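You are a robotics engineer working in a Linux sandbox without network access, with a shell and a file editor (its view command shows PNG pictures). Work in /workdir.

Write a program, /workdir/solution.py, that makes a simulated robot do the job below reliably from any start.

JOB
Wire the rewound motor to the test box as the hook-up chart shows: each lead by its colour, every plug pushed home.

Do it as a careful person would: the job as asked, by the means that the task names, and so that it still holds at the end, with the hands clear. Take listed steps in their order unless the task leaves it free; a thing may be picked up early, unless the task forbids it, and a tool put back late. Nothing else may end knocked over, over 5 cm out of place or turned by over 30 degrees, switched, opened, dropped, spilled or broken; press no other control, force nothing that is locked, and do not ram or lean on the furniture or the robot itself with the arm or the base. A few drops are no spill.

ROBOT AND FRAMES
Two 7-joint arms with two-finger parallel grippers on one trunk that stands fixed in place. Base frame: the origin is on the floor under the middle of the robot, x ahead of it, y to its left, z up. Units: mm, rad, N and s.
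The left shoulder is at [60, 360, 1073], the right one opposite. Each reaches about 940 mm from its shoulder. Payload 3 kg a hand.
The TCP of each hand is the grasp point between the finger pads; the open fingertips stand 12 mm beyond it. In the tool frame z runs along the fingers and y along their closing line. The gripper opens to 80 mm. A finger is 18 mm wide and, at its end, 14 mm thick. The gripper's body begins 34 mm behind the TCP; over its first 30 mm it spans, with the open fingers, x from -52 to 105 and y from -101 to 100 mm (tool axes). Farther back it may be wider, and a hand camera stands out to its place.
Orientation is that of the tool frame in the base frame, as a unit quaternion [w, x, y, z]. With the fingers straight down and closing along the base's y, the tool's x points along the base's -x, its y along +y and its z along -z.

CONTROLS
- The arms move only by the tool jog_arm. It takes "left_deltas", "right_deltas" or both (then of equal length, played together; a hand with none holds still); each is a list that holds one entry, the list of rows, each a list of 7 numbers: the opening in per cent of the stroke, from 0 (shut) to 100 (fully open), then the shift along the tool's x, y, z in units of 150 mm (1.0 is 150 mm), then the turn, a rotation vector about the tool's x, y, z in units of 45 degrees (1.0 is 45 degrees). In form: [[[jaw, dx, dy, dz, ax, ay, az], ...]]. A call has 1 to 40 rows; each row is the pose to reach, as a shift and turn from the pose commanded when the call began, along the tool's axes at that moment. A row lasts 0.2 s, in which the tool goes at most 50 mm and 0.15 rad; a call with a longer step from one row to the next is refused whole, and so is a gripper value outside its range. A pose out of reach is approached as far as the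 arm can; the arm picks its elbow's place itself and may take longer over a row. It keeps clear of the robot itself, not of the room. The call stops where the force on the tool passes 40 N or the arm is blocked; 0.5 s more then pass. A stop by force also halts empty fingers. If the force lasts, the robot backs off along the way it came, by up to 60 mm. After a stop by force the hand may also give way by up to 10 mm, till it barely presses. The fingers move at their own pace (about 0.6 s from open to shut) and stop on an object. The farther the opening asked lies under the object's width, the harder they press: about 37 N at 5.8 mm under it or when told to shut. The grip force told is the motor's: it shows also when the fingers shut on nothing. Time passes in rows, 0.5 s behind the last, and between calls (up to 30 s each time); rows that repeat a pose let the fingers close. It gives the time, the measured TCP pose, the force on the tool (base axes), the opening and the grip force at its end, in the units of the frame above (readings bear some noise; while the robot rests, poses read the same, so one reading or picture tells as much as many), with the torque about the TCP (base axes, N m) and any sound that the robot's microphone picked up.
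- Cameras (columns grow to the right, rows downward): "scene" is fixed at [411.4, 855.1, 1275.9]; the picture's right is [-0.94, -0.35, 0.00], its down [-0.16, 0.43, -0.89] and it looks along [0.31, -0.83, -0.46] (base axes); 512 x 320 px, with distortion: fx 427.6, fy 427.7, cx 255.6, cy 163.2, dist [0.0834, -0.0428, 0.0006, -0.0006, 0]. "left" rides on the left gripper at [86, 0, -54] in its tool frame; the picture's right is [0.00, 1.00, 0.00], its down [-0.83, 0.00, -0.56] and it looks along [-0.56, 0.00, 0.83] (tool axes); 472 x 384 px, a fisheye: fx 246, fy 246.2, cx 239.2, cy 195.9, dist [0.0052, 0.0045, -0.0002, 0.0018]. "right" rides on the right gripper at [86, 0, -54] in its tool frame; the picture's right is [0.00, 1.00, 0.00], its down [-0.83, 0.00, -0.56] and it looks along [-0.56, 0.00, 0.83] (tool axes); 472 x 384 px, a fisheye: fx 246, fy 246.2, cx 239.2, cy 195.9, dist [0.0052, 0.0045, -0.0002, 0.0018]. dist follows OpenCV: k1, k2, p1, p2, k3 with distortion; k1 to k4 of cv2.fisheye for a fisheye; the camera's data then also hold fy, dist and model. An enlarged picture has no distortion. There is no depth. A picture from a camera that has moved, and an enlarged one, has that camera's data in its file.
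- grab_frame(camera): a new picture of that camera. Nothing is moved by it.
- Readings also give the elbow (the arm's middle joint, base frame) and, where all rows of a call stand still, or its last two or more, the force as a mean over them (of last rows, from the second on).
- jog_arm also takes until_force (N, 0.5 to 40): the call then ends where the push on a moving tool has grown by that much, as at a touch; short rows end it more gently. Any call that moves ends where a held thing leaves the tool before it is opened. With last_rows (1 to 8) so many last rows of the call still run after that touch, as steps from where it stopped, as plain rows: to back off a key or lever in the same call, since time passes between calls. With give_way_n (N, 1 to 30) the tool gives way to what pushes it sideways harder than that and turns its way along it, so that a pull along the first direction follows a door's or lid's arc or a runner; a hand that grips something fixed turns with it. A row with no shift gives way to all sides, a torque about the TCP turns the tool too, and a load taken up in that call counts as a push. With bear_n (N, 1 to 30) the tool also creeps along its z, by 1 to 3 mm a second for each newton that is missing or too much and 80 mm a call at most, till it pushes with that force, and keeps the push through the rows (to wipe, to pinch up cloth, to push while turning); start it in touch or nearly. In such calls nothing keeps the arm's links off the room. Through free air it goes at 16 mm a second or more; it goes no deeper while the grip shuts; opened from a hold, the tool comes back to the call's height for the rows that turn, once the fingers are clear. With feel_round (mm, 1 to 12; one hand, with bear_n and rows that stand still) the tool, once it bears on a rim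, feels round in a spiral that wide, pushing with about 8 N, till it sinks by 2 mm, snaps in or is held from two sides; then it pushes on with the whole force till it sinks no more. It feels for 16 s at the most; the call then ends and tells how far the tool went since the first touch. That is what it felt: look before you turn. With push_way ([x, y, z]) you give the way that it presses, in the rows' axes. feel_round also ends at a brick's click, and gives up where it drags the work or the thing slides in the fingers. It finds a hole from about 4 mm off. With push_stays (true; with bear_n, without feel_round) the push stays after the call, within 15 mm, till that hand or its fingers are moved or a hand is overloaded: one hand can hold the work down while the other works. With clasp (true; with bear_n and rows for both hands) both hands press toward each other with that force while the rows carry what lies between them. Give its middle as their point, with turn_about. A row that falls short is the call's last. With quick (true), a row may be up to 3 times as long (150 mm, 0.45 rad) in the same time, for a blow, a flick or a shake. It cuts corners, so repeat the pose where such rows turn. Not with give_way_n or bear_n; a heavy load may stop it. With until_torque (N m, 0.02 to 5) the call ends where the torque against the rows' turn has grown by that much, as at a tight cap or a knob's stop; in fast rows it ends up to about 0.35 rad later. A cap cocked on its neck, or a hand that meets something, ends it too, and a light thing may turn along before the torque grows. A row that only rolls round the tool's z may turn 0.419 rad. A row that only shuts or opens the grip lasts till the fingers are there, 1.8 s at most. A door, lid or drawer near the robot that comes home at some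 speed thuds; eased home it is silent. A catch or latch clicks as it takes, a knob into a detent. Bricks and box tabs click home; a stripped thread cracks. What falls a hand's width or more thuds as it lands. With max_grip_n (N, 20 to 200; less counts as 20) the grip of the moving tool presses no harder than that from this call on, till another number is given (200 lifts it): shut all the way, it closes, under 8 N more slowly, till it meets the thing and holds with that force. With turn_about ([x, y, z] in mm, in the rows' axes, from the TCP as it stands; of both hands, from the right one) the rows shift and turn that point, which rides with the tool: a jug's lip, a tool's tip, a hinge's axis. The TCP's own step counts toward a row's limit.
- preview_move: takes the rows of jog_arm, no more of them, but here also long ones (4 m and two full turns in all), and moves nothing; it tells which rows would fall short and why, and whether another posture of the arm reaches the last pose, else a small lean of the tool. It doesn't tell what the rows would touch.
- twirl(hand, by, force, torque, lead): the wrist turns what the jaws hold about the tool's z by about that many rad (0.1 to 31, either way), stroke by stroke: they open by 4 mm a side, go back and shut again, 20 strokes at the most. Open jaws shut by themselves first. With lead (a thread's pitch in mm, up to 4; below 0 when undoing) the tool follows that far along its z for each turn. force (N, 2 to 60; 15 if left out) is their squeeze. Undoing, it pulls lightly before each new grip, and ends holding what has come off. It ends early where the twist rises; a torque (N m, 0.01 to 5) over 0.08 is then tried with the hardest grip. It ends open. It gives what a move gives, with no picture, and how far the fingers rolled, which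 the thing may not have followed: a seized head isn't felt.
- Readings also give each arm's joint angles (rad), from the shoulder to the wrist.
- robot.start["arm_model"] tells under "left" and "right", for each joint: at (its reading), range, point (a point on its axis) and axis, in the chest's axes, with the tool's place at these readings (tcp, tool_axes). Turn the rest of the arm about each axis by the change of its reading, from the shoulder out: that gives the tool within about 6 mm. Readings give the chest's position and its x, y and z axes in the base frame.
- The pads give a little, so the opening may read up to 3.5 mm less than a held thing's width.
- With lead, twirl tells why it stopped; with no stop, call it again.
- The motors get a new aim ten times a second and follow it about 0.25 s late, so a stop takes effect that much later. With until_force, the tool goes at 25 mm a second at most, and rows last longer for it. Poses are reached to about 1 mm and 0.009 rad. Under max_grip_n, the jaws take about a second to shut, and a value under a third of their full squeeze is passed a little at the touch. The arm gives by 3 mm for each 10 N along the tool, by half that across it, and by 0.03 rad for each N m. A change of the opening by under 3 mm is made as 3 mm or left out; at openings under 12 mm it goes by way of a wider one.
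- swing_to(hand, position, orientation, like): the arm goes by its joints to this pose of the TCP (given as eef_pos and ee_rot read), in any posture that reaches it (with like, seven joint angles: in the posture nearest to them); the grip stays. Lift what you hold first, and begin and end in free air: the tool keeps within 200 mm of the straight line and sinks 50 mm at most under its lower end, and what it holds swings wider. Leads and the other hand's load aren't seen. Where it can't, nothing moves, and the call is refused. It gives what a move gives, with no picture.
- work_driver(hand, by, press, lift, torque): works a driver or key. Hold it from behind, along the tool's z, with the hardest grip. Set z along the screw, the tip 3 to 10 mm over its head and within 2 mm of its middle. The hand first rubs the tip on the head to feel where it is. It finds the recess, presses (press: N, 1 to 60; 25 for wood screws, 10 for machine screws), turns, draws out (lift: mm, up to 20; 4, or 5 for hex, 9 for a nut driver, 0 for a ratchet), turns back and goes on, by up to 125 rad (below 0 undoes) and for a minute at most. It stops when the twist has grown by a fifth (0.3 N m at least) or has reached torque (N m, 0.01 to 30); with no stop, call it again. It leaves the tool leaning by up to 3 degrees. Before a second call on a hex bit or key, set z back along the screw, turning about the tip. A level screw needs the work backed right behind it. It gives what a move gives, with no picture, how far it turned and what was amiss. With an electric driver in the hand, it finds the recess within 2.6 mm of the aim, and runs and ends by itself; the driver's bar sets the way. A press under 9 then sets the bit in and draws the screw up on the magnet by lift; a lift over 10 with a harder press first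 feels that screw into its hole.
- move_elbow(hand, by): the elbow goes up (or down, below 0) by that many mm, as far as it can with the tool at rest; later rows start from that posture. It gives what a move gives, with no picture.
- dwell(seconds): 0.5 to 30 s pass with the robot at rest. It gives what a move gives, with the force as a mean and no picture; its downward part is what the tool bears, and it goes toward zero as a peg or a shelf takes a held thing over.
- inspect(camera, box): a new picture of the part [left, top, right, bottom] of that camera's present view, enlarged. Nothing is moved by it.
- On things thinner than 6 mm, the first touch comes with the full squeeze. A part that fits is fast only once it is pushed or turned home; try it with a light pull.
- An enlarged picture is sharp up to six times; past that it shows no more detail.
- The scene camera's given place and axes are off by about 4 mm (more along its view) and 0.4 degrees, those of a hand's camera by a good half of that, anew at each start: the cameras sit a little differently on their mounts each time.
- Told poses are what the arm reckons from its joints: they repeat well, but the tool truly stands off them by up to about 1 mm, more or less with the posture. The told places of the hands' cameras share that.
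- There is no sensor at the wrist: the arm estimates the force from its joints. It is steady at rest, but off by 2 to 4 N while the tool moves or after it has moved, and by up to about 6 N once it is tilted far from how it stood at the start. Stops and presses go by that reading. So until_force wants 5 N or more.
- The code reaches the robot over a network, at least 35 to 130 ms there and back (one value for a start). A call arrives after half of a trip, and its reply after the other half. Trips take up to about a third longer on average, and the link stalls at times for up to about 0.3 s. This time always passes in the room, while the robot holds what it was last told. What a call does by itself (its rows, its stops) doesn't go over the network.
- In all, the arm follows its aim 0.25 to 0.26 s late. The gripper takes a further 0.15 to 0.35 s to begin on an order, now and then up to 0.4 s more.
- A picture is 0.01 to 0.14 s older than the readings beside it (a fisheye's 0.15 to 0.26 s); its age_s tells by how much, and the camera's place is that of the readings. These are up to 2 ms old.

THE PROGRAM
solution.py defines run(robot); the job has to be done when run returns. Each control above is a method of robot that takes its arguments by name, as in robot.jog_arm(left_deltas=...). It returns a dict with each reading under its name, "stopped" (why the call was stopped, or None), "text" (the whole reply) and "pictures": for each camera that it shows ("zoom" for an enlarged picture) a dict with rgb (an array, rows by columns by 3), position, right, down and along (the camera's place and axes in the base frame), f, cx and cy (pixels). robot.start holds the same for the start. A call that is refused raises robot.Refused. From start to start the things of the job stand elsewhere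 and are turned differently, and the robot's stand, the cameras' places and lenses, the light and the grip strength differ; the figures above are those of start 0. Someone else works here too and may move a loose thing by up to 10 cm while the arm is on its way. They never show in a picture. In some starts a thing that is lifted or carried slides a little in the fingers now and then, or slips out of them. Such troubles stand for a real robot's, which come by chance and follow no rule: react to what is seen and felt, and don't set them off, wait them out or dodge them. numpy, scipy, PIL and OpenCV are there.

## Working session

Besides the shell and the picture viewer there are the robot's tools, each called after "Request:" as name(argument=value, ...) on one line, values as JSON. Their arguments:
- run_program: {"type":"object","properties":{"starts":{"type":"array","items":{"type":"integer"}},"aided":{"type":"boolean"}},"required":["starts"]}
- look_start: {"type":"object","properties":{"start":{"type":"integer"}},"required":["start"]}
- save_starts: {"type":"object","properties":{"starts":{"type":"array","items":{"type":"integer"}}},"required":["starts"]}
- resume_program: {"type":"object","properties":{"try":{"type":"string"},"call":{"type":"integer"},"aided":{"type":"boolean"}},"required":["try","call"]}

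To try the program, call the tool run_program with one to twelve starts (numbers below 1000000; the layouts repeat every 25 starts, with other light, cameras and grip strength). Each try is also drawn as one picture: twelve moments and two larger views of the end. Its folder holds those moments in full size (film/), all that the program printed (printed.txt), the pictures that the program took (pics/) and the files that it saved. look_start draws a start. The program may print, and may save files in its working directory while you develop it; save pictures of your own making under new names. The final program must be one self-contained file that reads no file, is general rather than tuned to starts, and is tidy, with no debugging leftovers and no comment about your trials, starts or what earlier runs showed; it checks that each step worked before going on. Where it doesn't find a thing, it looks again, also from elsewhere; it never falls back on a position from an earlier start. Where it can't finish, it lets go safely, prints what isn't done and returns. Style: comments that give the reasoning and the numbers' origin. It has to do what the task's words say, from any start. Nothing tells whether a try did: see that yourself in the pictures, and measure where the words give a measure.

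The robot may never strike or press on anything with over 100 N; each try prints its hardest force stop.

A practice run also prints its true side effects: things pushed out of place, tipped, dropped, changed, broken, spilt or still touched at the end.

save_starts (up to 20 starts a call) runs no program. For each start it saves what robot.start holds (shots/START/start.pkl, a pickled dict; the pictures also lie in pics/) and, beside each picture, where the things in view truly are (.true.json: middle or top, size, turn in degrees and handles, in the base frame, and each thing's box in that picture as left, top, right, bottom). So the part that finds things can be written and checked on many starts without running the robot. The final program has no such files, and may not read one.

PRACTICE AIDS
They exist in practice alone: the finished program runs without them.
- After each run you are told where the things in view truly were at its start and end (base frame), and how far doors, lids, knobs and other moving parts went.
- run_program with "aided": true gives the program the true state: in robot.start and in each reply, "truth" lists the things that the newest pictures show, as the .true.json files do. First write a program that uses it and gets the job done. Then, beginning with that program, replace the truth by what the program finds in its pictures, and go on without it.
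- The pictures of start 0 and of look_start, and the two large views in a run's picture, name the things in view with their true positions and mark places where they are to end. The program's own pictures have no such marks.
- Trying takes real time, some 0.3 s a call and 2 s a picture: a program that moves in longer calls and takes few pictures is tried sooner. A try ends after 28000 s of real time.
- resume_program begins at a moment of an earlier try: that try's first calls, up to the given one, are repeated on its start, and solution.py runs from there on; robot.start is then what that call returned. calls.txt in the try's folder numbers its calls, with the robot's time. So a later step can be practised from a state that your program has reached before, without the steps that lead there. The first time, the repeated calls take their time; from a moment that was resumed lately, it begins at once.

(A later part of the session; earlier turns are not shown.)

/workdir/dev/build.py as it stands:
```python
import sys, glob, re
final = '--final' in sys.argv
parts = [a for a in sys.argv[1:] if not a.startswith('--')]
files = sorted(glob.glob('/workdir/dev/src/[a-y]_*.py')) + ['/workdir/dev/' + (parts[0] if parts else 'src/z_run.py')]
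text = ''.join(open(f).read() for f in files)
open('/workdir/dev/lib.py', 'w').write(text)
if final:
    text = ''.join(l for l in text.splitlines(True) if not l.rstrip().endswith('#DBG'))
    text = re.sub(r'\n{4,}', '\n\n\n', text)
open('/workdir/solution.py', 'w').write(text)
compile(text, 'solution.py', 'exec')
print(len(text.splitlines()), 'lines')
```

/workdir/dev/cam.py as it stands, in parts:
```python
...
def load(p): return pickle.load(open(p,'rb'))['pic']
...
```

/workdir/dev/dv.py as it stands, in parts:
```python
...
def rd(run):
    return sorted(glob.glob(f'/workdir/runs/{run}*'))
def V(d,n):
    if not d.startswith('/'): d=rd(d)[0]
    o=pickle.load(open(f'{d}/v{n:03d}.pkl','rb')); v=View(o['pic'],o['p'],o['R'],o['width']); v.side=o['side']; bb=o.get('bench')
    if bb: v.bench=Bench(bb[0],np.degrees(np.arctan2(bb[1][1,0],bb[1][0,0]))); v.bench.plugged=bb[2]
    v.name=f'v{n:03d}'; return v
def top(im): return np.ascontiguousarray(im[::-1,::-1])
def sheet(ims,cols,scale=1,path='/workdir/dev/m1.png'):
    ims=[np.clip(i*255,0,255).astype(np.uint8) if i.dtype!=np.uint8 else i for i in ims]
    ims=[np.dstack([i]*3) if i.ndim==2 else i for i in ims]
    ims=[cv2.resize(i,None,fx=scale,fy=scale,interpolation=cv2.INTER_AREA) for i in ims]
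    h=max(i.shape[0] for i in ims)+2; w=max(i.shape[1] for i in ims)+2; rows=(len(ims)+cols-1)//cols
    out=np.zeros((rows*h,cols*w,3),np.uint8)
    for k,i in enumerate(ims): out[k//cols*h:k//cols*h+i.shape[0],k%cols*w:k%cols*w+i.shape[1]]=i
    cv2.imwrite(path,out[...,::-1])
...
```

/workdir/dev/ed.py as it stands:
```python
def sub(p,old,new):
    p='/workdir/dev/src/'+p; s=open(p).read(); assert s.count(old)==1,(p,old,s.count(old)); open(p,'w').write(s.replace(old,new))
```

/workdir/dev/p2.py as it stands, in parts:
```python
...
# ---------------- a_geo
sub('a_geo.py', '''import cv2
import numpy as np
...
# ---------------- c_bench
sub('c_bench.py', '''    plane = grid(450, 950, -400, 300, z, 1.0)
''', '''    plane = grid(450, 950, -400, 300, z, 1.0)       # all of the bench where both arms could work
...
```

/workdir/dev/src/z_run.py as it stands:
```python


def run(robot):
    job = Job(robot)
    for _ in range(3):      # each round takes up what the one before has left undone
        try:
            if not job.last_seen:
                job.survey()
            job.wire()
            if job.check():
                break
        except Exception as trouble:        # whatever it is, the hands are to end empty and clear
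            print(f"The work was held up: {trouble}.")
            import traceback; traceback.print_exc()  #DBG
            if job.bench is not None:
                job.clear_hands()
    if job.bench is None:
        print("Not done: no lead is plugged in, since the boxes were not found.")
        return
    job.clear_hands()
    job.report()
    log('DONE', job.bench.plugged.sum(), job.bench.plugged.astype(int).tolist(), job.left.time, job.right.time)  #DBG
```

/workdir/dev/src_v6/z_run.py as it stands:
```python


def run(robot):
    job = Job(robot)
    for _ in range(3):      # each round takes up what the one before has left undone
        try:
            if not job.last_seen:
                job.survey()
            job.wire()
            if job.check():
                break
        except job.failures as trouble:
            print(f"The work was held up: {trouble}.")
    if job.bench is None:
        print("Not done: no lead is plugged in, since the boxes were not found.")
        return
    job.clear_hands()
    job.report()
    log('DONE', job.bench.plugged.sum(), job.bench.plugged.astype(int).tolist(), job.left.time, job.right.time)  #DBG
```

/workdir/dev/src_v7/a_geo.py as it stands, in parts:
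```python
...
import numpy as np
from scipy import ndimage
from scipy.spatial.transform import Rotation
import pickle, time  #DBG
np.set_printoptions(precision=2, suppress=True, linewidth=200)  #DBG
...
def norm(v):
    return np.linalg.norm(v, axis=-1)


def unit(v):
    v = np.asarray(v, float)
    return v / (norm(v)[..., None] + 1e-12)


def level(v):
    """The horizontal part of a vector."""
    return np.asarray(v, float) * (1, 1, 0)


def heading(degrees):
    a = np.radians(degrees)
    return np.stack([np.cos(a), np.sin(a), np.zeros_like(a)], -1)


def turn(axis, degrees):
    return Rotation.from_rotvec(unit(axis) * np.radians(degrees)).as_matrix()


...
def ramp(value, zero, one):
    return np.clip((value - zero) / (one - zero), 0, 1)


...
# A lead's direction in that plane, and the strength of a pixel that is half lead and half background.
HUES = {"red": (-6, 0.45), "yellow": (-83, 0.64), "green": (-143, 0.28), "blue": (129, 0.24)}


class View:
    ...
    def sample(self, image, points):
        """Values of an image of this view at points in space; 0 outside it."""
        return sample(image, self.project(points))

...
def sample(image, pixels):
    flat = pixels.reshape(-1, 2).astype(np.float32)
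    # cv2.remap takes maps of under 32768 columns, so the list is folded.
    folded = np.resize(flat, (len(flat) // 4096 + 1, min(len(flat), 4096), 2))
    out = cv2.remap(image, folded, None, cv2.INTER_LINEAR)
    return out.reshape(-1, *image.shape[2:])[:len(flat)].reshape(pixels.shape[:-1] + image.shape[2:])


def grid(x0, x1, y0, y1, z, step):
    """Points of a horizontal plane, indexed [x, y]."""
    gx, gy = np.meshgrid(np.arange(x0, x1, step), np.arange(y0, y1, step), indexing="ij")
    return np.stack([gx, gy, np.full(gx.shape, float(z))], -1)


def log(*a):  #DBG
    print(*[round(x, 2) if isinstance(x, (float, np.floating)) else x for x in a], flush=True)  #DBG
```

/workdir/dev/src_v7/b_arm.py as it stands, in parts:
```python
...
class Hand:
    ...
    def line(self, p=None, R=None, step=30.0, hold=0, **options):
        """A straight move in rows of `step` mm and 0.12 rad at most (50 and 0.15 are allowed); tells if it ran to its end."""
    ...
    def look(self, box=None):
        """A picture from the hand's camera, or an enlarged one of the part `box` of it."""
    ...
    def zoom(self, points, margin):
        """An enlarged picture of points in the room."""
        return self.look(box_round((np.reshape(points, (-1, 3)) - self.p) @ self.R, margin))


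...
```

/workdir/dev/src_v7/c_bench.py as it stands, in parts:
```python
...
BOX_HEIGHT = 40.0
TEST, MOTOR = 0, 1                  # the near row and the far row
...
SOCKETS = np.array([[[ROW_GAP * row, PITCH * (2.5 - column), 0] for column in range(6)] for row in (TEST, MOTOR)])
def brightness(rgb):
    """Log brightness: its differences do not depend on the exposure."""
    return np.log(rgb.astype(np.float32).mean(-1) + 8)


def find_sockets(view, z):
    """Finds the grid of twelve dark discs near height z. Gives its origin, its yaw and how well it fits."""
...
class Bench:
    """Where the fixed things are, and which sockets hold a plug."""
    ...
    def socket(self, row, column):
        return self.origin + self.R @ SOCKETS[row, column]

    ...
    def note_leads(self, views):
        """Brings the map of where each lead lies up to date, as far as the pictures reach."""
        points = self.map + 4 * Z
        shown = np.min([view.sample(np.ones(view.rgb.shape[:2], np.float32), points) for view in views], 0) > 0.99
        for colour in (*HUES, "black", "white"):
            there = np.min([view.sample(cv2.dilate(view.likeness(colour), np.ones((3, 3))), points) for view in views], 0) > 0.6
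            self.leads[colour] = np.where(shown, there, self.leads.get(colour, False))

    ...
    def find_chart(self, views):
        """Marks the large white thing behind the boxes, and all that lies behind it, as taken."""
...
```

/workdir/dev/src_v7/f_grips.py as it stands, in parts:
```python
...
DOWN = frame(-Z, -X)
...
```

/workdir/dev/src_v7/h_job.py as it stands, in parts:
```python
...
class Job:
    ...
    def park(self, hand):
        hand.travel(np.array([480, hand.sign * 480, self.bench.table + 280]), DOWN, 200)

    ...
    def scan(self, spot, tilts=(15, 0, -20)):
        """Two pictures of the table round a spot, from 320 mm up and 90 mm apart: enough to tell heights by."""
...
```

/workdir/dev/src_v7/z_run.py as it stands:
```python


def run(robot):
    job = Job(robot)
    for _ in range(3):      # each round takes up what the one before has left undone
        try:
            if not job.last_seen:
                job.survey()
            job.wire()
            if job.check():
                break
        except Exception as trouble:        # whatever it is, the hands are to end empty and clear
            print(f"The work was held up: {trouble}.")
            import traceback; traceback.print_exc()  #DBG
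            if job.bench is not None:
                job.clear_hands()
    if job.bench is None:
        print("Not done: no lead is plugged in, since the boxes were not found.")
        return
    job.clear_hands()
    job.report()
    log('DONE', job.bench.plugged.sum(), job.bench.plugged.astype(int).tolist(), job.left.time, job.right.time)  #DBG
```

```bash
cd /workdir/dev && cat > e15.py <<'E'


def run(robot):
    job = Job(robot)
    left, right = job.hands
    left.line((600, 330, 1010), DOWN, step=45)
    right.line((660, -70, 1020), DOWN, step=45, hold=1, jaw=80)
    view = right.look()
    origin, yaw, fit = find_sockets(view, 760)
    job.bench = left.bench = right.bench = view.bench = b = Bench(origin, yaw)
    right.zoom(origin + SOCKETS @ b.R.T - 20 * X, 22)
    job.bench = left.bench = right.bench = view.bench = b = Bench(level(origin) + 758.7 * Z, yaw)
    job.park(right)
    left.line(b.origin + (60, 200, 260), hold=1, step=45, jaw=80)
    b.find_chart([view, left.look()])
    P = b.map[b.chart < 0]
    foot = np.array([P[:, 0].min(), P[:, 1].mean(), b.table])
    log("foot", foot - b.origin)
    job.scan(foot + 370 * X, tilts=(-45,))
    job.scan(b.origin + (70, 260, -BOX_HEIGHT))
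E
python3 build.py e15.py
```

```text
1607 lines
```

Request:
run_program(starts=[100,101,102,103,104,105,106,107,108,109,110,111])

```text
start 100: the program ran to its end; ended at 23 s after 20 calls; force stops 0; side effects: none; picture: runs/046_start100/film.png
truly, at the start (base frame, mm): red test lead middle [614.0, 246.0, 722.0]; red plug middle [560.0, 155.0, 726.0], turned -13.0 degrees; red plug middle [602.0, 141.0, 726.0], turned 148.0 degrees; blue test lead middle [604.0, -403.0, 723.0]; blue plug middle [575.0, -302.0, 726.0], turned 173.0 degrees; blue plug middle [619.0, -299.0, 726.0], turned 116.0 degrees; yellow test lead middle [691.0, 325.0, 722.0]; yellow plug middle [654.0, 226.0, 726.0], turned -4.0 degrees; yellow plug middle [698.0, 219.0, 726.0], turned 164.0 degrees; black test lead middle [679.0, -415.0, 723.0]; black plug middle [665.0, -311.0, 726.0], turned 165.0 degrees; black plug middle [709.0, -314.0, 726.0], turned 5.0 degrees; green test lead middle [799.0, 270.0, 722.0]; green plug middle [794.0, 165.0, 726.0], turned 15.0 degrees; green plug middle [838.0, 172.0, 726.0], turned -176.0 degrees; white test lead middle [757.0, -357.0, 723.0]
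truly, at the end (base frame, mm): red test lead middle [614.0, 246.0, 722.0]; red plug middle [560.0, 155.0, 726.0], turned -13.0 degrees; red plug middle [602.0, 141.0, 726.0], turned 148.0 degrees; blue test lead middle [604.0, -403.0, 723.0]; blue plug middle [575.0, -302.0, 726.0], turned 173.0 degrees; blue plug middle [619.0, -299.0, 726.0], turned 116.0 degrees; yellow test lead middle [691.0, 325.0, 722.0]; yellow plug middle [654.0, 226.0, 726.0], turned -4.0 degrees; yellow plug middle [698.0, 219.0, 726.0], turned 164.0 degrees; black test lead middle [679.0, -415.0, 723.0]; black plug middle [665.0, -311.0, 726.0], turned 165.0 degrees; black plug middle [709.0, -314.0, 726.0], turned 5.0 degrees; green test lead middle [799.0, 270.0, 722.0]; green plug middle [794.0, 165.0, 726.0], turned 15.0 degrees; green plug middle [838.0, 172.0, 726.0], turned -176.0 degrees; white test lead middle [757.0, -357.0, 723.0]
   picture 1 right t 2.9
grid 0.96 0.96 0.99 0.32
   picture 2 right t 2.9
   picture 3 left t 7.8
foot [228.   289.56 -40.  ]
   picture 4 left t 12.5
   picture 5 left t 14.2
   picture 6 left t 21.0
   picture 7 left t 22.6

start 101: the program ran to its end; ended at 23 s after 19 calls; force stops 0; side effects: none; picture: runs/046_start101/film.png
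truly, at the start (base frame, mm): red test lead middle [592.0, 137.0, 722.0]; red plug middle [612.0, 34.0, 726.0], turned -164.0 degrees; red plug middle [653.0, 51.0, 726.0], turned -170.0 degrees; blue test lead middle [665.0, -480.0, 723.0]; blue plug middle [631.0, -381.0, 726.0], turned 176.0 degrees; blue plug middle [675.0, -376.0, 726.0], turned 118.0 degrees; yellow test lead middle [758.0, 171.0, 722.0]; yellow plug middle [713.0, 76.0, 726.0], turned -9.0 degrees; yellow plug middle [756.0, 66.0, 726.0], turned 159.0 degrees; black test lead middle [749.0, -466.0, 723.0]; black plug middle [737.0, -361.0, 726.0], turned 164.0 degrees; black plug middle [780.0, -366.0, 726.0], turned 4.0 degrees; green test lead middle [869.0, 185.0, 722.0]; green plug middle [813.0, 96.0, 726.0], turned -14.0 degrees; green plug middle [854.0, 81.0, 726.0], turned 154.0 degrees; white test lead middle [814.0, -511.0, 723.0]
truly, at the end (base frame, mm): red test lead middle [592.0, 137.0, 722.0]; red plug middle [612.0, 34.0, 726.0], turned -164.0 degrees; red plug middle [653.0, 51.0, 726.0], turned -170.0 degrees; blue test lead middle [665.0, -480.0, 723.0]; blue plug middle [631.0, -381.0, 726.0], turned 176.0 degrees; blue plug middle [675.0, -376.0, 726.0], turned 118.0 degrees; yellow test lead middle [758.0, 171.0, 722.0]; yellow plug middle [713.0, 76.0, 726.0], turned -9.0 degrees; yellow plug middle [756.0, 66.0, 726.0], turned 159.0 degrees; black test lead middle [749.0, -466.0, 723.0]; black plug middle [737.0, -361.0, 726.0], turned 164.0 degrees; black plug middle [780.0, -366.0, 726.0], turned 4.0 degrees; green test lead middle [869.0, 185.0, 722.0]; green plug middle [813.0, 96.0, 726.0], turned -14.0 degrees; green plug middle [854.0, 81.0, 726.0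], turned 154.0 degrees; white test lead middle [814.0, -511.0, 723.0]
   picture 1 right t 3.8
grid 0.96 0.95 1.0 0.22
   picture 2 right t 3.8
   picture 3 left t 10.6
foot [344.   143.38 -40.  ]
   picture 4 left t 14.8
   picture 5 left t 16.4
   picture 6 left t 21.5
   picture 7 left t 23.1

start 102: the program ran to its end; ended at 21 s after 19 calls; force stops 0; side effects: none; picture: runs/046_start102/film.png
truly, at the start (base frame, mm): red test lead middle [636.0, 353.0, 723.0]; red plug middle [562.0, 285.0, 726.0], turned -30.0 degrees; red plug middle [599.0, 247.0, 726.0], turned -31.0 degrees; blue test lead middle [582.0, -267.0, 723.0]; blue plug middle [547.0, -167.0, 726.0], turned 177.0 degrees; blue plug middle [591.0, -162.0, 726.0], turned 119.0 degrees; yellow test lead middle [663.0, 367.0, 723.0]; yellow plug middle [651.0, 261.0, 726.0], turned -145.0 degrees; yellow plug middle [695.0, 268.0, 726.0], turned 123.0 degrees; black test lead middle [673.0, -356.0, 723.0]; black plug middle [671.0, -251.0, 726.0], turned 159.0 degrees; black plug middle [714.0, -259.0, 726.0], turned -2.0 degrees; green test lead middle [895.0, 218.0, 722.0]; green plug middle [857.0, 120.0, 726.0], turned -3.0 degrees; green plug middle [900.0, 113.0, 726.0], turned 165.0 degrees; white test lead middle [774.0, -342.0, 723.0]
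truly, at the end (base frame, mm): red test lead middle [636.0, 353.0, 723.0]; red plug middle [562.0, 285.0, 726.0], turned -30.0 degrees; red plug middle [599.0, 247.0, 726.0], turned -31.0 degrees; blue test lead middle [582.0, -267.0, 723.0]; blue plug middle [547.0, -167.0, 726.0], turned 177.0 degrees; blue plug middle [591.0, -162.0, 726.0], turned 119.0 degrees; yellow test lead middle [663.0, 367.0, 723.0]; yellow plug middle [651.0, 261.0, 726.0], turned -145.0 degrees; yellow plug middle [695.0, 268.0, 726.0], turned 123.0 degrees; black test lead middle [673.0, -356.0, 723.0]; black plug middle [671.0, -251.0, 726.0], turned 159.0 degrees; black plug middle [714.0, -259.0, 726.0], turned -2.0 degrees; green test lead middle [895.0, 218.0, 722.0]; green plug middle [857.0, 120.0, 726.0], turned -3.0 degrees; green plug middle [900.0, 113.0, 726.0], turned 165.0 degrees; white test lead middle [774.0, -342.0, 723.0]
   picture 1 right t 2.7
grid 0.96 0.95 1.02 0.4
   picture 2 right t 2.7
   picture 3 left t 8.1
foot [344.   51.4 -40. ]
   picture 4 left t 12.5
   picture 5 left t 14.1
   picture 6 left t 19.0
   picture 7 left t 20.6

start 103: the program ran to its end; ended at 22 s after 20 calls; force stops 0; side effects: none; picture: runs/046_start103/film.png
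truly, at the start (base frame, mm): red test lead middle [635.0, 335.0, 722.0]; red plug middle [575.0, 248.0, 726.0], turned -17.0 degrees; red plug middle [616.0, 231.0, 726.0], turned 145.0 degrees; blue test lead middle [616.0, -315.0, 723.0]; blue plug middle [591.0, -212.0, 726.0], turned 171.0 degrees; blue plug middle [635.0, -211.0, 726.0], turned 114.0 degrees; yellow test lead middle [729.0, 335.0, 724.0]; yellow plug middle [682.0, 239.0, 726.0], turned 164.0 degrees; yellow plug middle [725.0, 232.0, 726.0], turned 164.0 degrees; black test lead middle [715.0, -303.0, 723.0]; black plug middle [679.0, -204.0, 726.0], turned 178.0 degrees; black plug middle [722.0, -197.0, 726.0], turned 17.0 degrees; green test lead middle [795.0, 345.0, 724.0]; green plug middle [770.0, 247.0, 726.0], turned -2.0 degrees; green plug middle [809.0, 238.0, 726.0], turned -4.0 degrees; white test lead middle [831.0, -344.0, 723.0]
truly, at the end (base frame, mm): red test lead middle [635.0, 335.0, 722.0]; red plug middle [575.0, 248.0, 726.0], turned -17.0 degrees; red plug middle [616.0, 231.0, 726.0], turned 145.0 degrees; blue test lead middle [616.0, -315.0, 723.0]; blue plug middle [591.0, -212.0, 726.0], turned 171.0 degrees; blue plug middle [635.0, -211.0, 726.0], turned 114.0 degrees; yellow test lead middle [729.0, 335.0, 724.0]; yellow plug middle [682.0, 239.0, 726.0], turned 164.0 degrees; yellow plug middle [725.0, 232.0, 726.0], turned 164.0 degrees; black test lead middle [715.0, -303.0, 723.0]; black plug middle [679.0, -204.0, 726.0], turned 178.0 degrees; black plug middle [722.0, -197.0, 726.0], turned 17.0 degrees; green test lead middle [795.0, 345.0, 724.0]; green plug middle [770.0, 247.0, 726.0], turned -2.0 degrees; green plug middle [809.0, 238.0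, 726.0], turned -4.0 degrees; white test lead middle [831.0, -344.0, 723.0]
   picture 1 right t 3.0
grid 0.95 0.94 1.01 0.34
   picture 2 right t 3.0
   picture 3 left t 7.8
foot [200.   201.02 -40.  ]
   picture 4 left t 12.4
   picture 5 left t 14.0
   picture 6 left t 20.8
   picture 7 left t 22.4

start 104: the program ran to its end; ended at 21 s after 19 calls; force stops 0; side effects: none; picture: runs/046_start104/film.png
truly, at the start (base frame, mm): red test lead middle [677.0, 349.0, 724.0]; red plug middle [608.0, 272.0, 726.0], turned 154.0 degrees; red plug middle [646.0, 247.0, 726.0], turned 147.0 degrees; blue test lead middle [595.0, -289.0, 722.0]; blue plug middle [611.0, -185.0, 726.0], turned -21.0 degrees; blue plug middle [652.0, -201.0, 726.0], turned 103.0 degrees; yellow test lead middle [703.0, 346.0, 724.0]; yellow plug middle [719.0, 244.0, 726.0], turned 17.0 degrees; yellow plug middle [759.0, 255.0, 726.0], turned 23.0 degrees; black test lead middle [740.0, -337.0, 723.0]; black plug middle [703.0, -238.0, 726.0], turned 179.0 degrees; black plug middle [746.0, -232.0, 726.0], turned 17.0 degrees; green test lead middle [822.0, 326.0, 722.0]; green plug middle [812.0, 221.0, 726.0], turned 12.0 degrees; green plug middle [855.0, 226.0, 726.0], turned -180.0 degrees; white test lead middle [812.0, -381.0, 723.0]
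truly, at the end (base frame, mm): red test lead middle [677.0, 349.0, 724.0]; red plug middle [608.0, 272.0, 726.0], turned 154.0 degrees; red plug middle [646.0, 247.0, 726.0], turned 147.0 degrees; blue test lead middle [595.0, -289.0, 722.0]; blue plug middle [611.0, -185.0, 726.0], turned -21.0 degrees; blue plug middle [652.0, -201.0, 726.0], turned 103.0 degrees; yellow test lead middle [703.0, 346.0, 724.0]; yellow plug middle [719.0, 244.0, 726.0], turned 17.0 degrees; yellow plug middle [759.0, 255.0, 726.0], turned 23.0 degrees; black test lead middle [740.0, -337.0, 723.0]; black plug middle [703.0, -238.0, 726.0], turned 179.0 degrees; black plug middle [746.0, -232.0, 726.0], turned 17.0 degrees; green test lead middle [822.0, 326.0, 722.0]; green plug middle [812.0, 221.0, 726.0], turned 12.0 degrees; green plug middle [855.0, 226.0, 726.0], turned -180.0 degrees; white test lead middle [812.0, -381.0, 723.0]
   picture 1 right t 3.0
grid 0.96 0.95 1.01 0.17
   picture 2 right t 3.0
   picture 3 left t 7.8
foot [248.   154.02 -40.  ]
   picture 4 left t 12.4
   picture 5 left t 14.0
   picture 6 left t 19.0
   picture 7 left t 20.7

start 105: the program ran to its end; ended at 21 s after 19 calls; force stops 0; side effects: none; picture: runs/046_start105/film.png
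truly, at the start (base frame, mm): red test lead middle [608.0, 188.0, 722.0]; red plug middle [563.0, 93.0, 726.0], turned -7.0 degrees; red plug middle [606.0, 83.0, 726.0], turned 155.0 degrees; blue test lead middle [563.0, -463.0, 723.0]; blue plug middle [576.0, -358.0, 726.0], turned 151.0 degrees; blue plug middle [617.0, -373.0, 726.0], turned 93.0 degrees; yellow test lead middle [726.0, 227.0, 722.0]; yellow plug middle [678.0, 134.0, 726.0], turned -11.0 degrees; yellow plug middle [720.0, 122.0, 726.0], turned 160.0 degrees; black test lead middle [711.0, -428.0, 723.0]; black plug middle [669.0, -331.0, 726.0], turned -179.0 degrees; black plug middle [712.0, -322.0, 726.0], turned 20.0 degrees; green test lead middle [801.0, 191.0, 722.0]; green plug middle [825.0, 88.0, 726.0], turned 36.0 degrees; green plug middle [864.0, 107.0, 726.0], turned -164.0 degrees; white test lead middle [799.0, -447.0, 723.0]
truly, at the end (base frame, mm): red test lead middle [608.0, 188.0, 722.0]; red plug middle [563.0, 93.0, 726.0], turned -7.0 degrees; red plug middle [606.0, 83.0, 726.0], turned 155.0 degrees; blue test lead middle [563.0, -463.0, 723.0]; blue plug middle [576.0, -358.0, 726.0], turned 151.0 degrees; blue plug middle [617.0, -373.0, 726.0], turned 93.0 degrees; yellow test lead middle [726.0, 227.0, 722.0]; yellow plug middle [678.0, 134.0, 726.0], turned -11.0 degrees; yellow plug middle [720.0, 122.0, 726.0], turned 160.0 degrees; black test lead middle [711.0, -428.0, 723.0]; black plug middle [669.0, -331.0, 726.0], turned -179.0 degrees; black plug middle [712.0, -322.0, 726.0], turned 20.0 degrees; green test lead middle [801.0, 191.0, 722.0]; green plug middle [825.0, 88.0, 726.0], turned 36.0 degrees; green plug middle [864.0, 107.0, 726.0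], turned -164.0 degrees; white test lead middle [799.0, -447.0, 723.0]
   picture 1 right t 3.3
grid 0.95 0.93 1.01 0.42
   picture 2 right t 3.3
   picture 3 left t 8.3
foot [280.    78.73 -40.  ]
   picture 4 left t 12.5
   picture 5 left t 14.2
   picture 6 left t 19.1
   picture 7 left t 20.7

start 106: the program ran to its end; ended at 22 s after 19 calls; force stops 0; side effects: none; picture: runs/046_start106/film.png
truly, at the start (base frame, mm): red test lead middle [610.0, 346.0, 723.0]; red plug middle [558.0, 252.0, 726.0], turned 164.0 degrees; red plug middle [600.0, 244.0, 726.0], turned 159.0 degrees; blue test lead middle [555.0, -312.0, 723.0]; blue plug middle [584.0, -211.0, 726.0], turned 138.0 degrees; blue plug middle [623.0, -232.0, 726.0], turned 90.0 degrees; yellow test lead middle [672.0, 328.0, 724.0]; yellow plug middle [682.0, 222.0, 726.0], turned 16.0 degrees; yellow plug middle [725.0, 237.0, 726.0], turned 18.0 degrees; black test lead middle [685.0, -332.0, 724.0]; black plug middle [679.0, -217.0, 726.0], turned -2.0 degrees; black plug middle [725.0, -243.0, 726.0], turned -21.0 degrees; green test lead middle [782.0, 302.0, 722.0]; green plug middle [797.0, 197.0, 726.0], turned 26.0 degrees; green plug middle [838.0, 213.0, 726.0], turned -166.0 degrees; white test lead middle [753.0, -288.0, 723.0]
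truly, at the end (base frame, mm): red test lead middle [610.0, 346.0, 723.0]; red plug middle [558.0, 252.0, 726.0], turned 164.0 degrees; red plug middle [600.0, 244.0, 726.0], turned 159.0 degrees; blue test lead middle [555.0, -312.0, 723.0]; blue plug middle [584.0, -211.0, 726.0], turned 138.0 degrees; blue plug middle [623.0, -232.0, 726.0], turned 90.0 degrees; yellow test lead middle [672.0, 328.0, 724.0]; yellow plug middle [682.0, 222.0, 726.0], turned 16.0 degrees; yellow plug middle [725.0, 237.0, 726.0], turned 18.0 degrees; black test lead middle [685.0, -332.0, 724.0]; black plug middle [679.0, -217.0, 726.0], turned -2.0 degrees; black plug middle [725.0, -243.0, 726.0], turned -21.0 degrees; green test lead middle [782.0, 302.0, 722.0]; green plug middle [797.0, 197.0, 726.0], turned 26.0 degrees; green plug middle [838.0, 213.0, 726.0], turned -166.0 degrees; white test lead middle [753.0, -288.0, 723.0]
   picture 1 right t 3.0
grid 0.95 0.93 1.0 0.21
   picture 2 right t 3.0
   picture 3 left t 8.5
foot [320.   248.19 -40.  ]
   picture 4 left t 13.1
   picture 5 left t 14.8
   picture 6 left t 20.4
   picture 7 left t 22.2

start 107: the program ran to its end; ended at 21 s after 19 calls; force stops 0; side effects: none; picture: runs/046_start107/film.png
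truly, at the start (base frame, mm): red test lead middle [536.0, 359.0, 722.0]; red plug middle [570.0, 260.0, 726.0], turned -149.0 degrees; red plug middle [608.0, 283.0, 726.0], turned -150.0 degrees; blue test lead middle [574.0, -314.0, 723.0]; blue plug middle [545.0, -213.0, 726.0], turned 173.0 degrees; blue plug middle [589.0, -210.0, 726.0], turned 116.0 degrees; yellow test lead middle [742.0, 279.0, 722.0]; yellow plug middle [676.0, 197.0, 726.0], turned -23.0 degrees; yellow plug middle [715.0, 177.0, 726.0], turned 145.0 degrees; black test lead middle [675.0, -348.0, 723.0]; black plug middle [650.0, -246.0, 726.0], turned 172.0 degrees; black plug middle [694.0, -245.0, 726.0], turned 10.0 degrees; green test lead middle [892.0, 244.0, 722.0]; green plug middle [848.0, 149.0, 726.0], turned -7.0 degrees; green plug middle [891.0, 139.0, 726.0], turned 161.0 degrees; white test lead middle [794.0, -359.0, 723.0]
truly, at the end (base frame, mm): red test lead middle [536.0, 359.0, 722.0]; red plug middle [570.0, 260.0, 726.0], turned -149.0 degrees; red plug middle [608.0, 283.0, 726.0], turned -150.0 degrees; blue test lead middle [574.0, -314.0, 723.0]; blue plug middle [545.0, -213.0, 726.0], turned 173.0 degrees; blue plug middle [589.0, -210.0, 726.0], turned 116.0 degrees; yellow test lead middle [742.0, 279.0, 722.0]; yellow plug middle [676.0, 197.0, 726.0], turned -23.0 degrees; yellow plug middle [715.0, 177.0, 726.0], turned 145.0 degrees; black test lead middle [675.0, -348.0, 723.0]; black plug middle [650.0, -246.0, 726.0], turned 172.0 degrees; black plug middle [694.0, -245.0, 726.0], turned 10.0 degrees; green test lead middle [892.0, 244.0, 722.0]; green plug middle [848.0, 149.0, 726.0], turned -7.0 degrees; green plug middle [891.0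, 139.0, 726.0], turned 161.0 degrees; white test lead middle [794.0, -359.0, 723.0]
   picture 1 right t 2.7
grid 0.96 0.95 1.0 0.26
   picture 2 right t 2.7
   picture 3 left t 7.4
foot [300.  282.8 -40. ]
   picture 4 left t 11.9
   picture 5 left t 13.6
   picture 6 left t 19.1
   picture 7 left t 20.7

start 108: the program ran to its end; ended at 21 s after 19 calls; force stops 0; side effects: none; picture: runs/046_start108/film.png
truly, at the start (base frame, mm): red test lead middle [606.0, 185.0, 722.0]; red plug middle [607.0, 80.0, 726.0], turned 18.0 degrees; red plug middle [650.0, 89.0, 726.0], turned 180.0 degrees; blue test lead middle [632.0, -420.0, 723.0]; blue plug middle [635.0, -315.0, 726.0], turned 156.0 degrees; blue plug middle [677.0, -325.0, 726.0], turned 100.0 degrees; yellow test lead middle [782.0, 229.0, 724.0]; yellow plug middle [709.0, 153.0, 726.0], turned 147.0 degrees; yellow plug middle [746.0, 130.0, 726.0], turned 148.0 degrees; black test lead middle [716.0, -442.0, 723.0]; black plug middle [728.0, -338.0, 726.0], turned 151.0 degrees; black plug middle [769.0, -352.0, 726.0], turned -9.0 degrees; green test lead middle [858.0, 241.0, 724.0]; green plug middle [854.0, 137.0, 726.0], turned 10.0 degrees; green plug middle [898.0, 143.0, 726.0], turned 10.0 degrees; white test lead middle [876.0, -459.0, 723.0]
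truly, at the end (base frame, mm): red test lead middle [606.0, 185.0, 722.0]; red plug middle [607.0, 80.0, 726.0], turned 18.0 degrees; red plug middle [650.0, 89.0, 726.0], turned 180.0 degrees; blue test lead middle [632.0, -420.0, 723.0]; blue plug middle [635.0, -315.0, 726.0], turned 156.0 degrees; blue plug middle [677.0, -325.0, 726.0], turned 100.0 degrees; yellow test lead middle [782.0, 229.0, 724.0]; yellow plug middle [709.0, 153.0, 726.0], turned 147.0 degrees; yellow plug middle [746.0, 130.0, 726.0], turned 148.0 degrees; black test lead middle [716.0, -442.0, 723.0]; black plug middle [728.0, -338.0, 726.0], turned 151.0 degrees; black plug middle [769.0, -352.0, 726.0], turned -9.0 degrees; green test lead middle [858.0, 241.0, 724.0]; green plug middle [854.0, 137.0, 726.0], turned 10.0 degrees; green plug middle [898.0, 143.0, 726.0], turned 10.0 degrees; white test lead middle [876.0, -459.0, 723.0]
   picture 1 right t 3.1
grid 0.96 0.95 1.01 0.39
   picture 2 right t 3.1
   picture 3 left t 8.5
foot [244.   147.61 -40.  ]
   picture 4 left t 13.0
   picture 5 left t 14.6
   picture 6 left t 19.4
   picture 7 left t 21.1

start 109: the program ran to its end; ended at 23 s after 19 calls; force stops 0; side effects: none; picture: runs/046_start109/film.png
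truly, at the start (base frame, mm): red test lead middle [693.0, 185.0, 722.0]; red plug middle [622.0, 106.0, 726.0], turned 2.0 degrees; red plug middle [660.0, 85.0, 726.0], turned 123.0 degrees; blue test lead middle [666.0, -407.0, 723.0]; blue plug middle [617.0, -314.0, 726.0], turned -175.0 degrees; blue plug middle [659.0, -302.0, 726.0], turned 127.0 degrees; yellow test lead middle [759.0, 246.0, 724.0]; yellow plug middle [732.0, 145.0, 726.0], turned -15.0 degrees; yellow plug middle [775.0, 141.0, 726.0], turned 1.0 degrees; black test lead middle [749.0, -403.0, 723.0]; black plug middle [735.0, -299.0, 726.0], turned 165.0 degrees; black plug middle [778.0, -302.0, 726.0], turned 5.0 degrees; green test lead middle [827.0, 213.0, 722.0]; green plug middle [828.0, 107.0, 726.0], turned 20.0 degrees; green plug middle [871.0, 118.0, 726.0], turned -178.0 degrees; white test lead middle [825.0, -411.0, 723.0]
truly, at the end (base frame, mm): red test lead middle [693.0, 185.0, 722.0]; red plug middle [622.0, 106.0, 726.0], turned 2.0 degrees; red plug middle [660.0, 85.0, 726.0], turned 123.0 degrees; blue test lead middle [666.0, -407.0, 723.0]; blue plug middle [617.0, -314.0, 726.0], turned -175.0 degrees; blue plug middle [659.0, -302.0, 726.0], turned 127.0 degrees; yellow test lead middle [759.0, 246.0, 724.0]; yellow plug middle [732.0, 145.0, 726.0], turned -15.0 degrees; yellow plug middle [775.0, 141.0, 726.0], turned 1.0 degrees; black test lead middle [749.0, -403.0, 723.0]; black plug middle [735.0, -299.0, 726.0], turned 165.0 degrees; black plug middle [778.0, -302.0, 726.0], turned 5.0 degrees; green test lead middle [827.0, 213.0, 722.0]; green plug middle [828.0, 107.0, 726.0], turned 20.0 degrees; green plug middle [871.0, 118.0, 726.0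], turned -178.0 degrees; white test lead middle [825.0, -411.0, 723.0]
   picture 1 right t 3.4
grid 0.95 0.92 1.0 0.16
   picture 2 right t 3.4
   picture 3 left t 9.1
foot [252.   316.23 -40.  ]
   picture 4 left t 14.3
   picture 5 left t 16.1
   picture 6 left t 21.3
   picture 7 left t 23.1

start 110: the program ran to its end; ended at 20 s after 18 calls; force stops 0; side effects: none; picture: runs/046_start110/film.png
truly, at the start (base frame, mm): red test lead middle [536.0, 134.0, 722.0]; red plug middle [572.0, 35.0, 726.0], turned -149.0 degrees; red plug middle [609.0, 58.0, 726.0], turned -149.0 degrees; blue test lead middle [599.0, -460.0, 723.0]; blue plug middle [562.0, -361.0, 726.0], turned 173.0 degrees; blue plug middle [605.0, -356.0, 726.0], turned 176.0 degrees; yellow test lead middle [744.0, 129.0, 722.0]; yellow plug middle [674.0, 51.0, 726.0], turned -24.0 degrees; yellow plug middle [712.0, 29.0, 726.0], turned 136.0 degrees; black test lead middle [650.0, -487.0, 724.0]; black plug middle [651.0, -382.0, 726.0], turned 170.0 degrees; black plug middle [694.0, -390.0, 726.0], turned 166.0 degrees; green test lead middle [816.0, 220.0, 723.0]; green plug middle [750.0, 137.0, 726.0], turned -159.0 degrees; green plug middle [790.0, 118.0, 726.0], turned 125.0 degrees; white test lead middle [750.0, -496.0, 723.0]
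truly, at the end (base frame, mm): red test lead middle [536.0, 134.0, 722.0]; red plug middle [572.0, 35.0, 726.0], turned -149.0 degrees; red plug middle [609.0, 58.0, 726.0], turned -149.0 degrees; blue test lead middle [599.0, -460.0, 723.0]; blue plug middle [562.0, -361.0, 726.0], turned 173.0 degrees; blue plug middle [605.0, -356.0, 726.0], turned 176.0 degrees; yellow test lead middle [744.0, 129.0, 722.0]; yellow plug middle [674.0, 51.0, 726.0], turned -24.0 degrees; yellow plug middle [712.0, 29.0, 726.0], turned 136.0 degrees; black test lead middle [650.0, -487.0, 724.0]; black plug middle [651.0, -382.0, 726.0], turned 170.0 degrees; black plug middle [694.0, -390.0, 726.0], turned 166.0 degrees; green test lead middle [816.0, 220.0, 723.0]; green plug middle [750.0, 137.0, 726.0], turned -159.0 degrees; green plug middle [790.0, 118.0, 726.0], turned 125.0 degrees; white test lead middle [750.0, -496.0, 723.0]
   picture 1 right t 2.9
grid 0.96 0.95 0.99 0.19
   picture 2 right t 2.9
   picture 3 left t 9.0
foot [356.   138.69 -40.  ]
   picture 4 left t 12.2
   picture 5 left t 13.7
   picture 6 left t 18.4
   picture 7 left t 20.0

start 111: the program ran to its end; ended at 24 s after 19 calls; force stops 0; side effects: none; picture: runs/046_start111/film.png
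truly, at the start (base frame, mm): red test lead middle [658.0, 232.0, 723.0]; red plug middle [616.0, 132.0, 726.0], turned -8.0 degrees; red plug middle [658.0, 131.0, 726.0], turned 145.0 degrees; blue test lead middle [608.0, -467.0, 723.0]; blue plug middle [616.0, -362.0, 726.0], turned 152.0 degrees; blue plug middle [658.0, -375.0, 726.0], turned 96.0 degrees; yellow test lead middle [735.0, 208.0, 722.0]; yellow plug middle [709.0, 106.0, 726.0], turned 4.0 degrees; yellow plug middle [753.0, 104.0, 726.0], turned 168.0 degrees; black test lead middle [731.0, -425.0, 723.0]; black plug middle [719.0, -321.0, 726.0], turned 164.0 degrees; black plug middle [763.0, -325.0, 726.0], turned 3.0 degrees; green test lead middle [752.0, 281.0, 724.0]; green plug middle [741.0, 174.0, 726.0], turned 2.0 degrees; green plug middle [790.0, 183.0, 726.0], turned 10.0 degrees; white test lead middle [875.0, -412.0, 723.0]
truly, at the end (base frame, mm): red test lead middle [658.0, 232.0, 723.0]; red plug middle [616.0, 132.0, 726.0], turned -8.0 degrees; red plug middle [658.0, 131.0, 726.0], turned 145.0 degrees; blue test lead middle [608.0, -467.0, 723.0]; blue plug middle [616.0, -362.0, 726.0], turned 152.0 degrees; blue plug middle [658.0, -375.0, 726.0], turned 96.0 degrees; yellow test lead middle [735.0, 208.0, 722.0]; yellow plug middle [709.0, 106.0, 726.0], turned 4.0 degrees; yellow plug middle [753.0, 104.0, 726.0], turned 168.0 degrees; black test lead middle [731.0, -425.0, 723.0]; black plug middle [719.0, -321.0, 726.0], turned 164.0 degrees; black plug middle [763.0, -325.0, 726.0], turned 3.0 degrees; green test lead middle [752.0, 281.0, 724.0]; green plug middle [741.0, 174.0, 726.0], turned 2.0 degrees; green plug middle [790.0, 183.0, 726.0],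 turned 10.0 degrees; white test lead middle [875.0, -412.0, 723.0]
   picture 1 right t 4.0
grid 0.96 0.95 1.01 0.26
   picture 2 right t 4.0
   picture 3 left t 10.5
foot [252.   108.24 -40.  ]
   picture 4 left t 15.2
   picture 5 left t 16.7
   picture 6 left t 21.7
   picture 7 left t 23.5
```

```bash
cd /workdir/dev && python3 build.py --final && python3 - <<'E'
from dv import *
ims=[top(V(d,4).rgb) for d in rd('046')]+[top(V(d,2).rgb) for d in rd('046')[:3]]
sheet(ims,5,0.5)
E
```

```text
1556 lines
```

View /workdir/dev/m1.png

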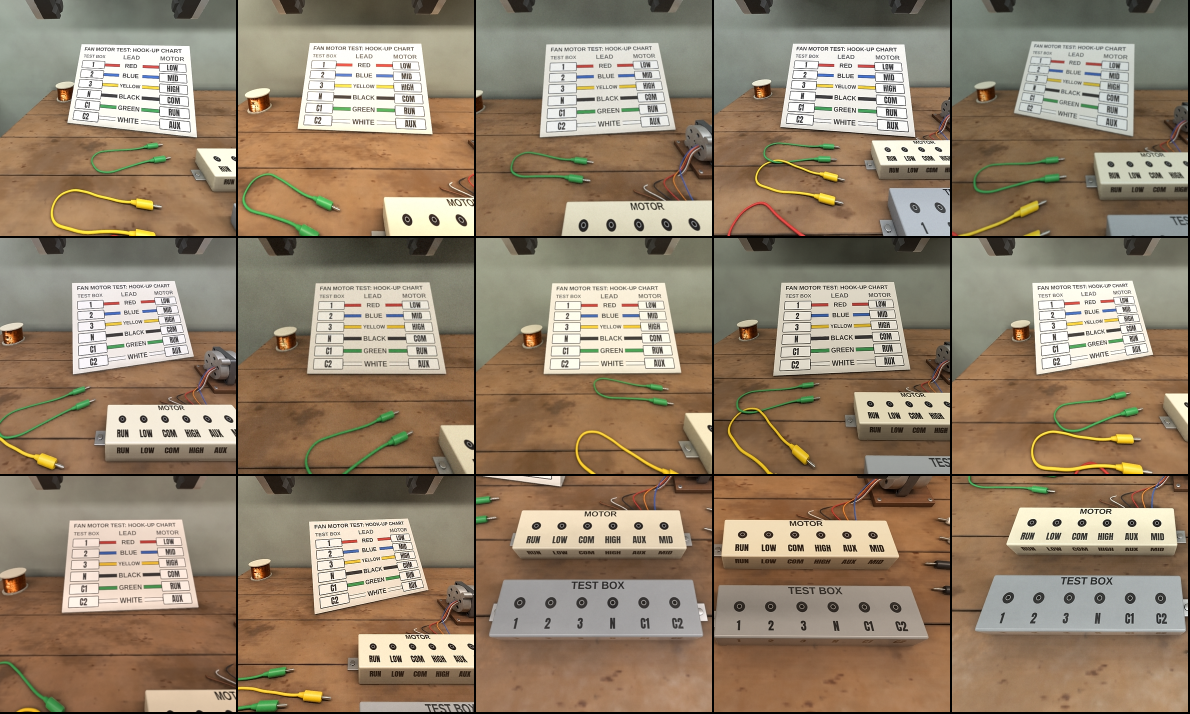

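```bash
cd /workdir/dev && cat > src/c_chart.py <<'E'


# ---------------------------------------------------------------- reading the chart

# The chart has a line for each lead: a framed name of a test socket, a bar in the lead's colour, and a framed
# name of a motor socket. The boxes' labels are in the same type, so the names can be compared as pictures.

def lettering(rgb):
    """The dark word in a patch as a unit vector; centred and scaled by its own spread, so that only its shape counts."""
    light = rgb.astype(np.float32).mean(-1)
    ink = ramp(ramp(light, np.percentile(light, 80) + 1, np.percentile(light, 1)), 0.25, 1).astype(np.float32)
    m = cv2.moments(ink)
    spread = np.sqrt(np.array([m["mu20"], m["mu02"]]) / m["m00"])
    steps = np.stack(np.meshgrid(np.linspace(-2.1, 2.1, 48), np.linspace(-1.8, 1.8, 24)), -1)     # a filled bar ends at 1.7
    word = cv2.GaussianBlur(sample(ink, np.array([m["m10"], m["m01"]]) / m["m00"] + spread * steps), (0, 0), 1.0)
    return unit((word - word.mean()).ravel())


def read_labels(view, origin, yaw):
    """The words in front of the sockets, [row, column]: between the collar and the box's edge."""
    window = -grid(10, 31, -18, 18, 0, 0.5)
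    return np.array([[lettering(view.sample(view.rgb, origin + (socket + window) @ turn(Z, yaw).T)) for socket in row]
                     for row in SOCKETS])


def find_frames(rgb):
    """The map into an upright picture from (side: 0 left, 1 right; line: 0 to 5) of the twelve frames, or None."""
    places = np.array([(side, line) for side in (0, 1) for line in range(6)], np.float32)
    ink = cv2.morphologyEx(brightness(cv2.GaussianBlur(rgb, (0, 0), 0.6)), cv2.MORPH_BLACKHAT, np.ones((7, 7)))
    for faint in (0.15, 0.1, 0.2, 0.07, 0.3):       # how dark a thin line looks depends on the camera's sharpness
        frames = []
        for contour in cv2.findContours((ink > faint).astype(np.uint8), cv2.RETR_LIST, cv2.CHAIN_APPROX_NONE)[0]:
            middle, sides, _ = cv2.minAreaRect(contour)
            # Holes in the ink have a positive area. A frame is about three times as wide as high.
            is_hole = cv2.contourArea(contour, oriented=True) > 0
            if is_hole and 12 < min(sides) < 40 and 1.8 < max(sides) / min(sides) < 4.5:
                frames.append(middle)
        if len(frames) == 12:
            seen = np.array([sorted(side, key=lambda middle: middle[1]) for side in np.reshape(sorted(frames), (2, 6, 2))])
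            to_picture = cv2.findHomography(places, seen.reshape(-1, 2))[0]
            log("frames", faint, norm(cv2.perspectiveTransform(places[None], to_picture) - seen.reshape(-1, 2)).max())  #DBG
            if norm(cv2.perspectiveTransform(places[None], to_picture) - seen.reshape(-1, 2)).max() < 3:
                return to_picture


def pair_off(fit):
    """For each row of a square table its own column, by the best total; and how much the least harmful swap would lose."""
    columns = linear_sum_assignment(-fit)[1]
    loss = np.diag(fit[:, columns])[:, None] - fit[:, columns]
    return columns, (loss + loss.T)[~np.eye(len(fit), dtype=bool)].min()


def read_chart(view, labels):
    """By colour, the columns of a lead's sockets in the two rows; None unless the picture leaves no doubt."""
    rgb = np.ascontiguousarray(view.rgb[::-1, ::-1])        # the camera hangs upside down
    to_picture = find_frames(rgb)
    if to_picture is None:
        return None

    def patch(side, line, half_width, half_height):
        places = np.meshgrid(side + half_width * np.linspace(-1, 1, 72), line + half_height * np.linspace(-1, 1, 36))
        return sample(rgb, cv2.perspectiveTransform(np.stack(places, -1), to_picture))

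    # Sizes are shares of the frames' spacing. A bar's colour is taken against the paper just under it.
    names = np.array([[lettering(patch(row, line, 0.1, 0.3)) for line in range(6)] for row in (TEST, MOTOR)])
    bars, paper = np.log([[patch(0.22, line + down, 0.04, 0.04).mean((0, 1)) + 8 for line in range(6)] for down in (0, 0.45)])
    tone = bars - paper
    seen = np.column_stack([tone[:, [0, 2]] - tone[:, [1]], np.maximum(tone.min(1), -1)])
    known = np.array([(*(2 * half * heading(hue)[:2]), -1) for hue, half in HUES.values()] + [(0, 0, -1), (0, 0, 0)])
    lines, sure_of_colours = pair_off(-norm(known[:, None] - seen))
    (test, sure_of_test), (motor, sure_of_motor) = (pair_off(names[row] @ labels[row].T) for row in (TEST, MOTOR))
    log("chart", lines, test, motor, sure_of_colours, sure_of_test, sure_of_motor, [(names[r] @ labels[r].T).max(1).min().round(2) for r in (0, 1)])  #DBG
    read_chart.dbg = names, seen, [patch(row, line, 0.1, 0.3) for row in (0, 1) for line in range(6)]  #DBG
    if min(sure_of_colours, sure_of_test, sure_of_motor) < 0.15:
        return None
    return {colour: (int(test[line]), int(motor[line])) for colour, line in zip(COLOURS, lines)}
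E
python3 - <<'E'
from ed import sub
sub('a_geo.py','from scipy import ndimage\n','from scipy import ndimage\nfrom scipy.optimize import linear_sum_assignment\n')
sub('a_geo.py','"blue": (129, 0.24)}\n','"blue": (129, 0.24)}\nCOLOURS = (*HUES, "black", "white")\n')
sub('c_bench.py','for colour in (*HUES, "black", "white"):','for colour in COLOURS:')
E
python3 build.py; cat > t27.py <<'E'
from dv import *
import sys,os
ims=[]
for d in rd(sys.argv[1]):
    f=d+'/org.pkl'
    if not os.path.exists(f): pickle.dump(find_sockets(V(d,1),760),open(f,'wb'))
    o,yaw,_=pickle.load(open(f,'rb'))
    v=V(d,2); L=read_labels(v,o,yaw)
    ims+=[v.sample(v.rgb,o+(s-grid(10,31,-18,18,0,0.5))@turn(Z,yaw).T) for s in SOCKETS.reshape(-1,3)]
    print(d[-8:])
    for n in (4,5):
        r=read_chart(V(d,n),L)
        if r is None: print('NONE')
    ims+=read_chart.dbg[2]
print(read_chart.dbg[1])
sheet(ims[:144],12,1)
E
python3 t27.py 046
```

```text
1687 lines
grid 0.96 0.96 0.99 0.32
start100
frames 0.15 0.3
chart [0 2 4 1 3 5] [0 1 2 3 4 5] [1 5 3 2 0 4] 0.86 0.66 0.29 [np.float64(0.98), np.float64(0.99)]
NONE
grid 0.96 0.95 1.0 0.22
start101
frames 0.15 0.33
chart [0 2 4 1 3 5] [0 1 2 3 4 5] [1 5 3 2 0 4] 0.91 0.64 0.3 [np.float64(0.97), np.float64(0.97)]
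frames 0.15 0.33
chart [0 2 4 1 3 5] [0 1 2 3 4 5] [1 5 3 2 0 4] 0.92 0.62 0.28 [np.float64(0.97), np.float64(0.94)]
grid 0.96 0.95 1.02 0.4
start102
frames 0.1 0.38
chart [0 2 4 1 3 5] [0 1 2 3 4 5] [1 5 3 2 0 4] 0.92 0.58 0.24 [np.float64(0.95), np.float64(0.86)]
NONE
grid 0.95 0.94 1.01 0.34
start103
frames 0.15 0.22
chart [0 2 4 1 3 5] [0 1 2 3 4 5] [1 5 3 2 0 4] 0.84 0.65 0.29 [np.float64(0.98), np.float64(0.92)]
frames 0.3 0.28
chart [0 2 4 1 3 5] [0 1 2 3 4 5] [1 5 3 2 0 4] 0.85 0.64 0.26 [np.float64(0.97), np.float64(0.96)]
grid 0.96 0.95 1.01 0.17
start104
NONE
NONE
grid 0.95 0.93 1.01 0.42
start105
frames 0.15 0.29
chart [0 2 4 1 3 5] [0 1 2 3 4 5] [1 5 3 2 0 4] 0.93 0.67 0.33 [np.float64(0.98), np.float64(0.95)]
frames 0.15 0.31
chart [0 2 4 1 3 5] [0 1 2 3 4 5] [1 5 3 2 0 4] 0.91 0.66 0.31 [np.float64(0.98), np.float64(0.95)]
grid 0.95 0.93 1.0 0.21
start106
frames 0.1 0.52
chart [0 2 4 1 3 5] [0 1 2 3 4 5] [1 5 3 2 0 4] 0.9 0.61 0.34 [np.float64(0.99), np.float64(0.99)]
NONE
grid 0.96 0.95 1.0 0.26
start107
frames 0.07 48.07
NONE
frames 0.1 36.47
NONE
grid 0.96 0.95 1.01 0.39
start108
frames 0.3 119.66
NONE
frames 0.15 0.46
chart [0 2 4 1 3 5] [0 1 2 3 4 5] [1 5 3 2 0 4] 0.86 0.68 0.32 [np.float64(0.98), np.float64(0.98)]
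grid 0.95 0.92 1.0 0.16
start109
frames 0.15 0.28
chart [0 2 4 1 3 5] [0 1 2 3 4 5] [1 5 3 2 0 4] 0.94 0.67 0.33 [np.float64(0.99), np.float64(0.96)]
frames 0.15 0.15
chart [0 2 4 1 3 5] [0 1 2 3 4 5] [1 5 3 2 0 4] 0.94 0.63 0.33 [np.float64(0.99), np.float64(0.94)]
grid 0.96 0.95 0.99 0.19
start110
frames 0.1 0.45
chart [0 2 4 1 3 5] [0 1 2 3 4 5] [1 5 3 2 0 4] 0.86 0.63 0.3 [np.float64(0.95), np.float64(0.84)]
frames 0.07 4.84
NONE
grid 0.96 0.95 1.01 0.26
start111
frames 0.15 0.16
chart [0 2 4 1 3 5] [0 1 2 3 4 5] [1 5 3 2 0 4] 0.9 0.7 0.3 [np.float64(0.99), np.float64(0.95)]
frames 0.2 0.25
chart [0 2 4 1 3 5] [0 1 2 3 4 5] [1 5 3 2 0 4] 0.94 0.69 0.26 [np.float64(0.98), np.float64(0.91)]
[[ 0.91 -0.08 -1.  ]
 [-0.37  0.53 -1.  ]
 [ 0.1  -0.97 -1.  ]
 [ 0.04  0.   -1.  ]
 [-0.72 -0.51 -1.  ]
 [-0.05  0.03  0.01]]
```

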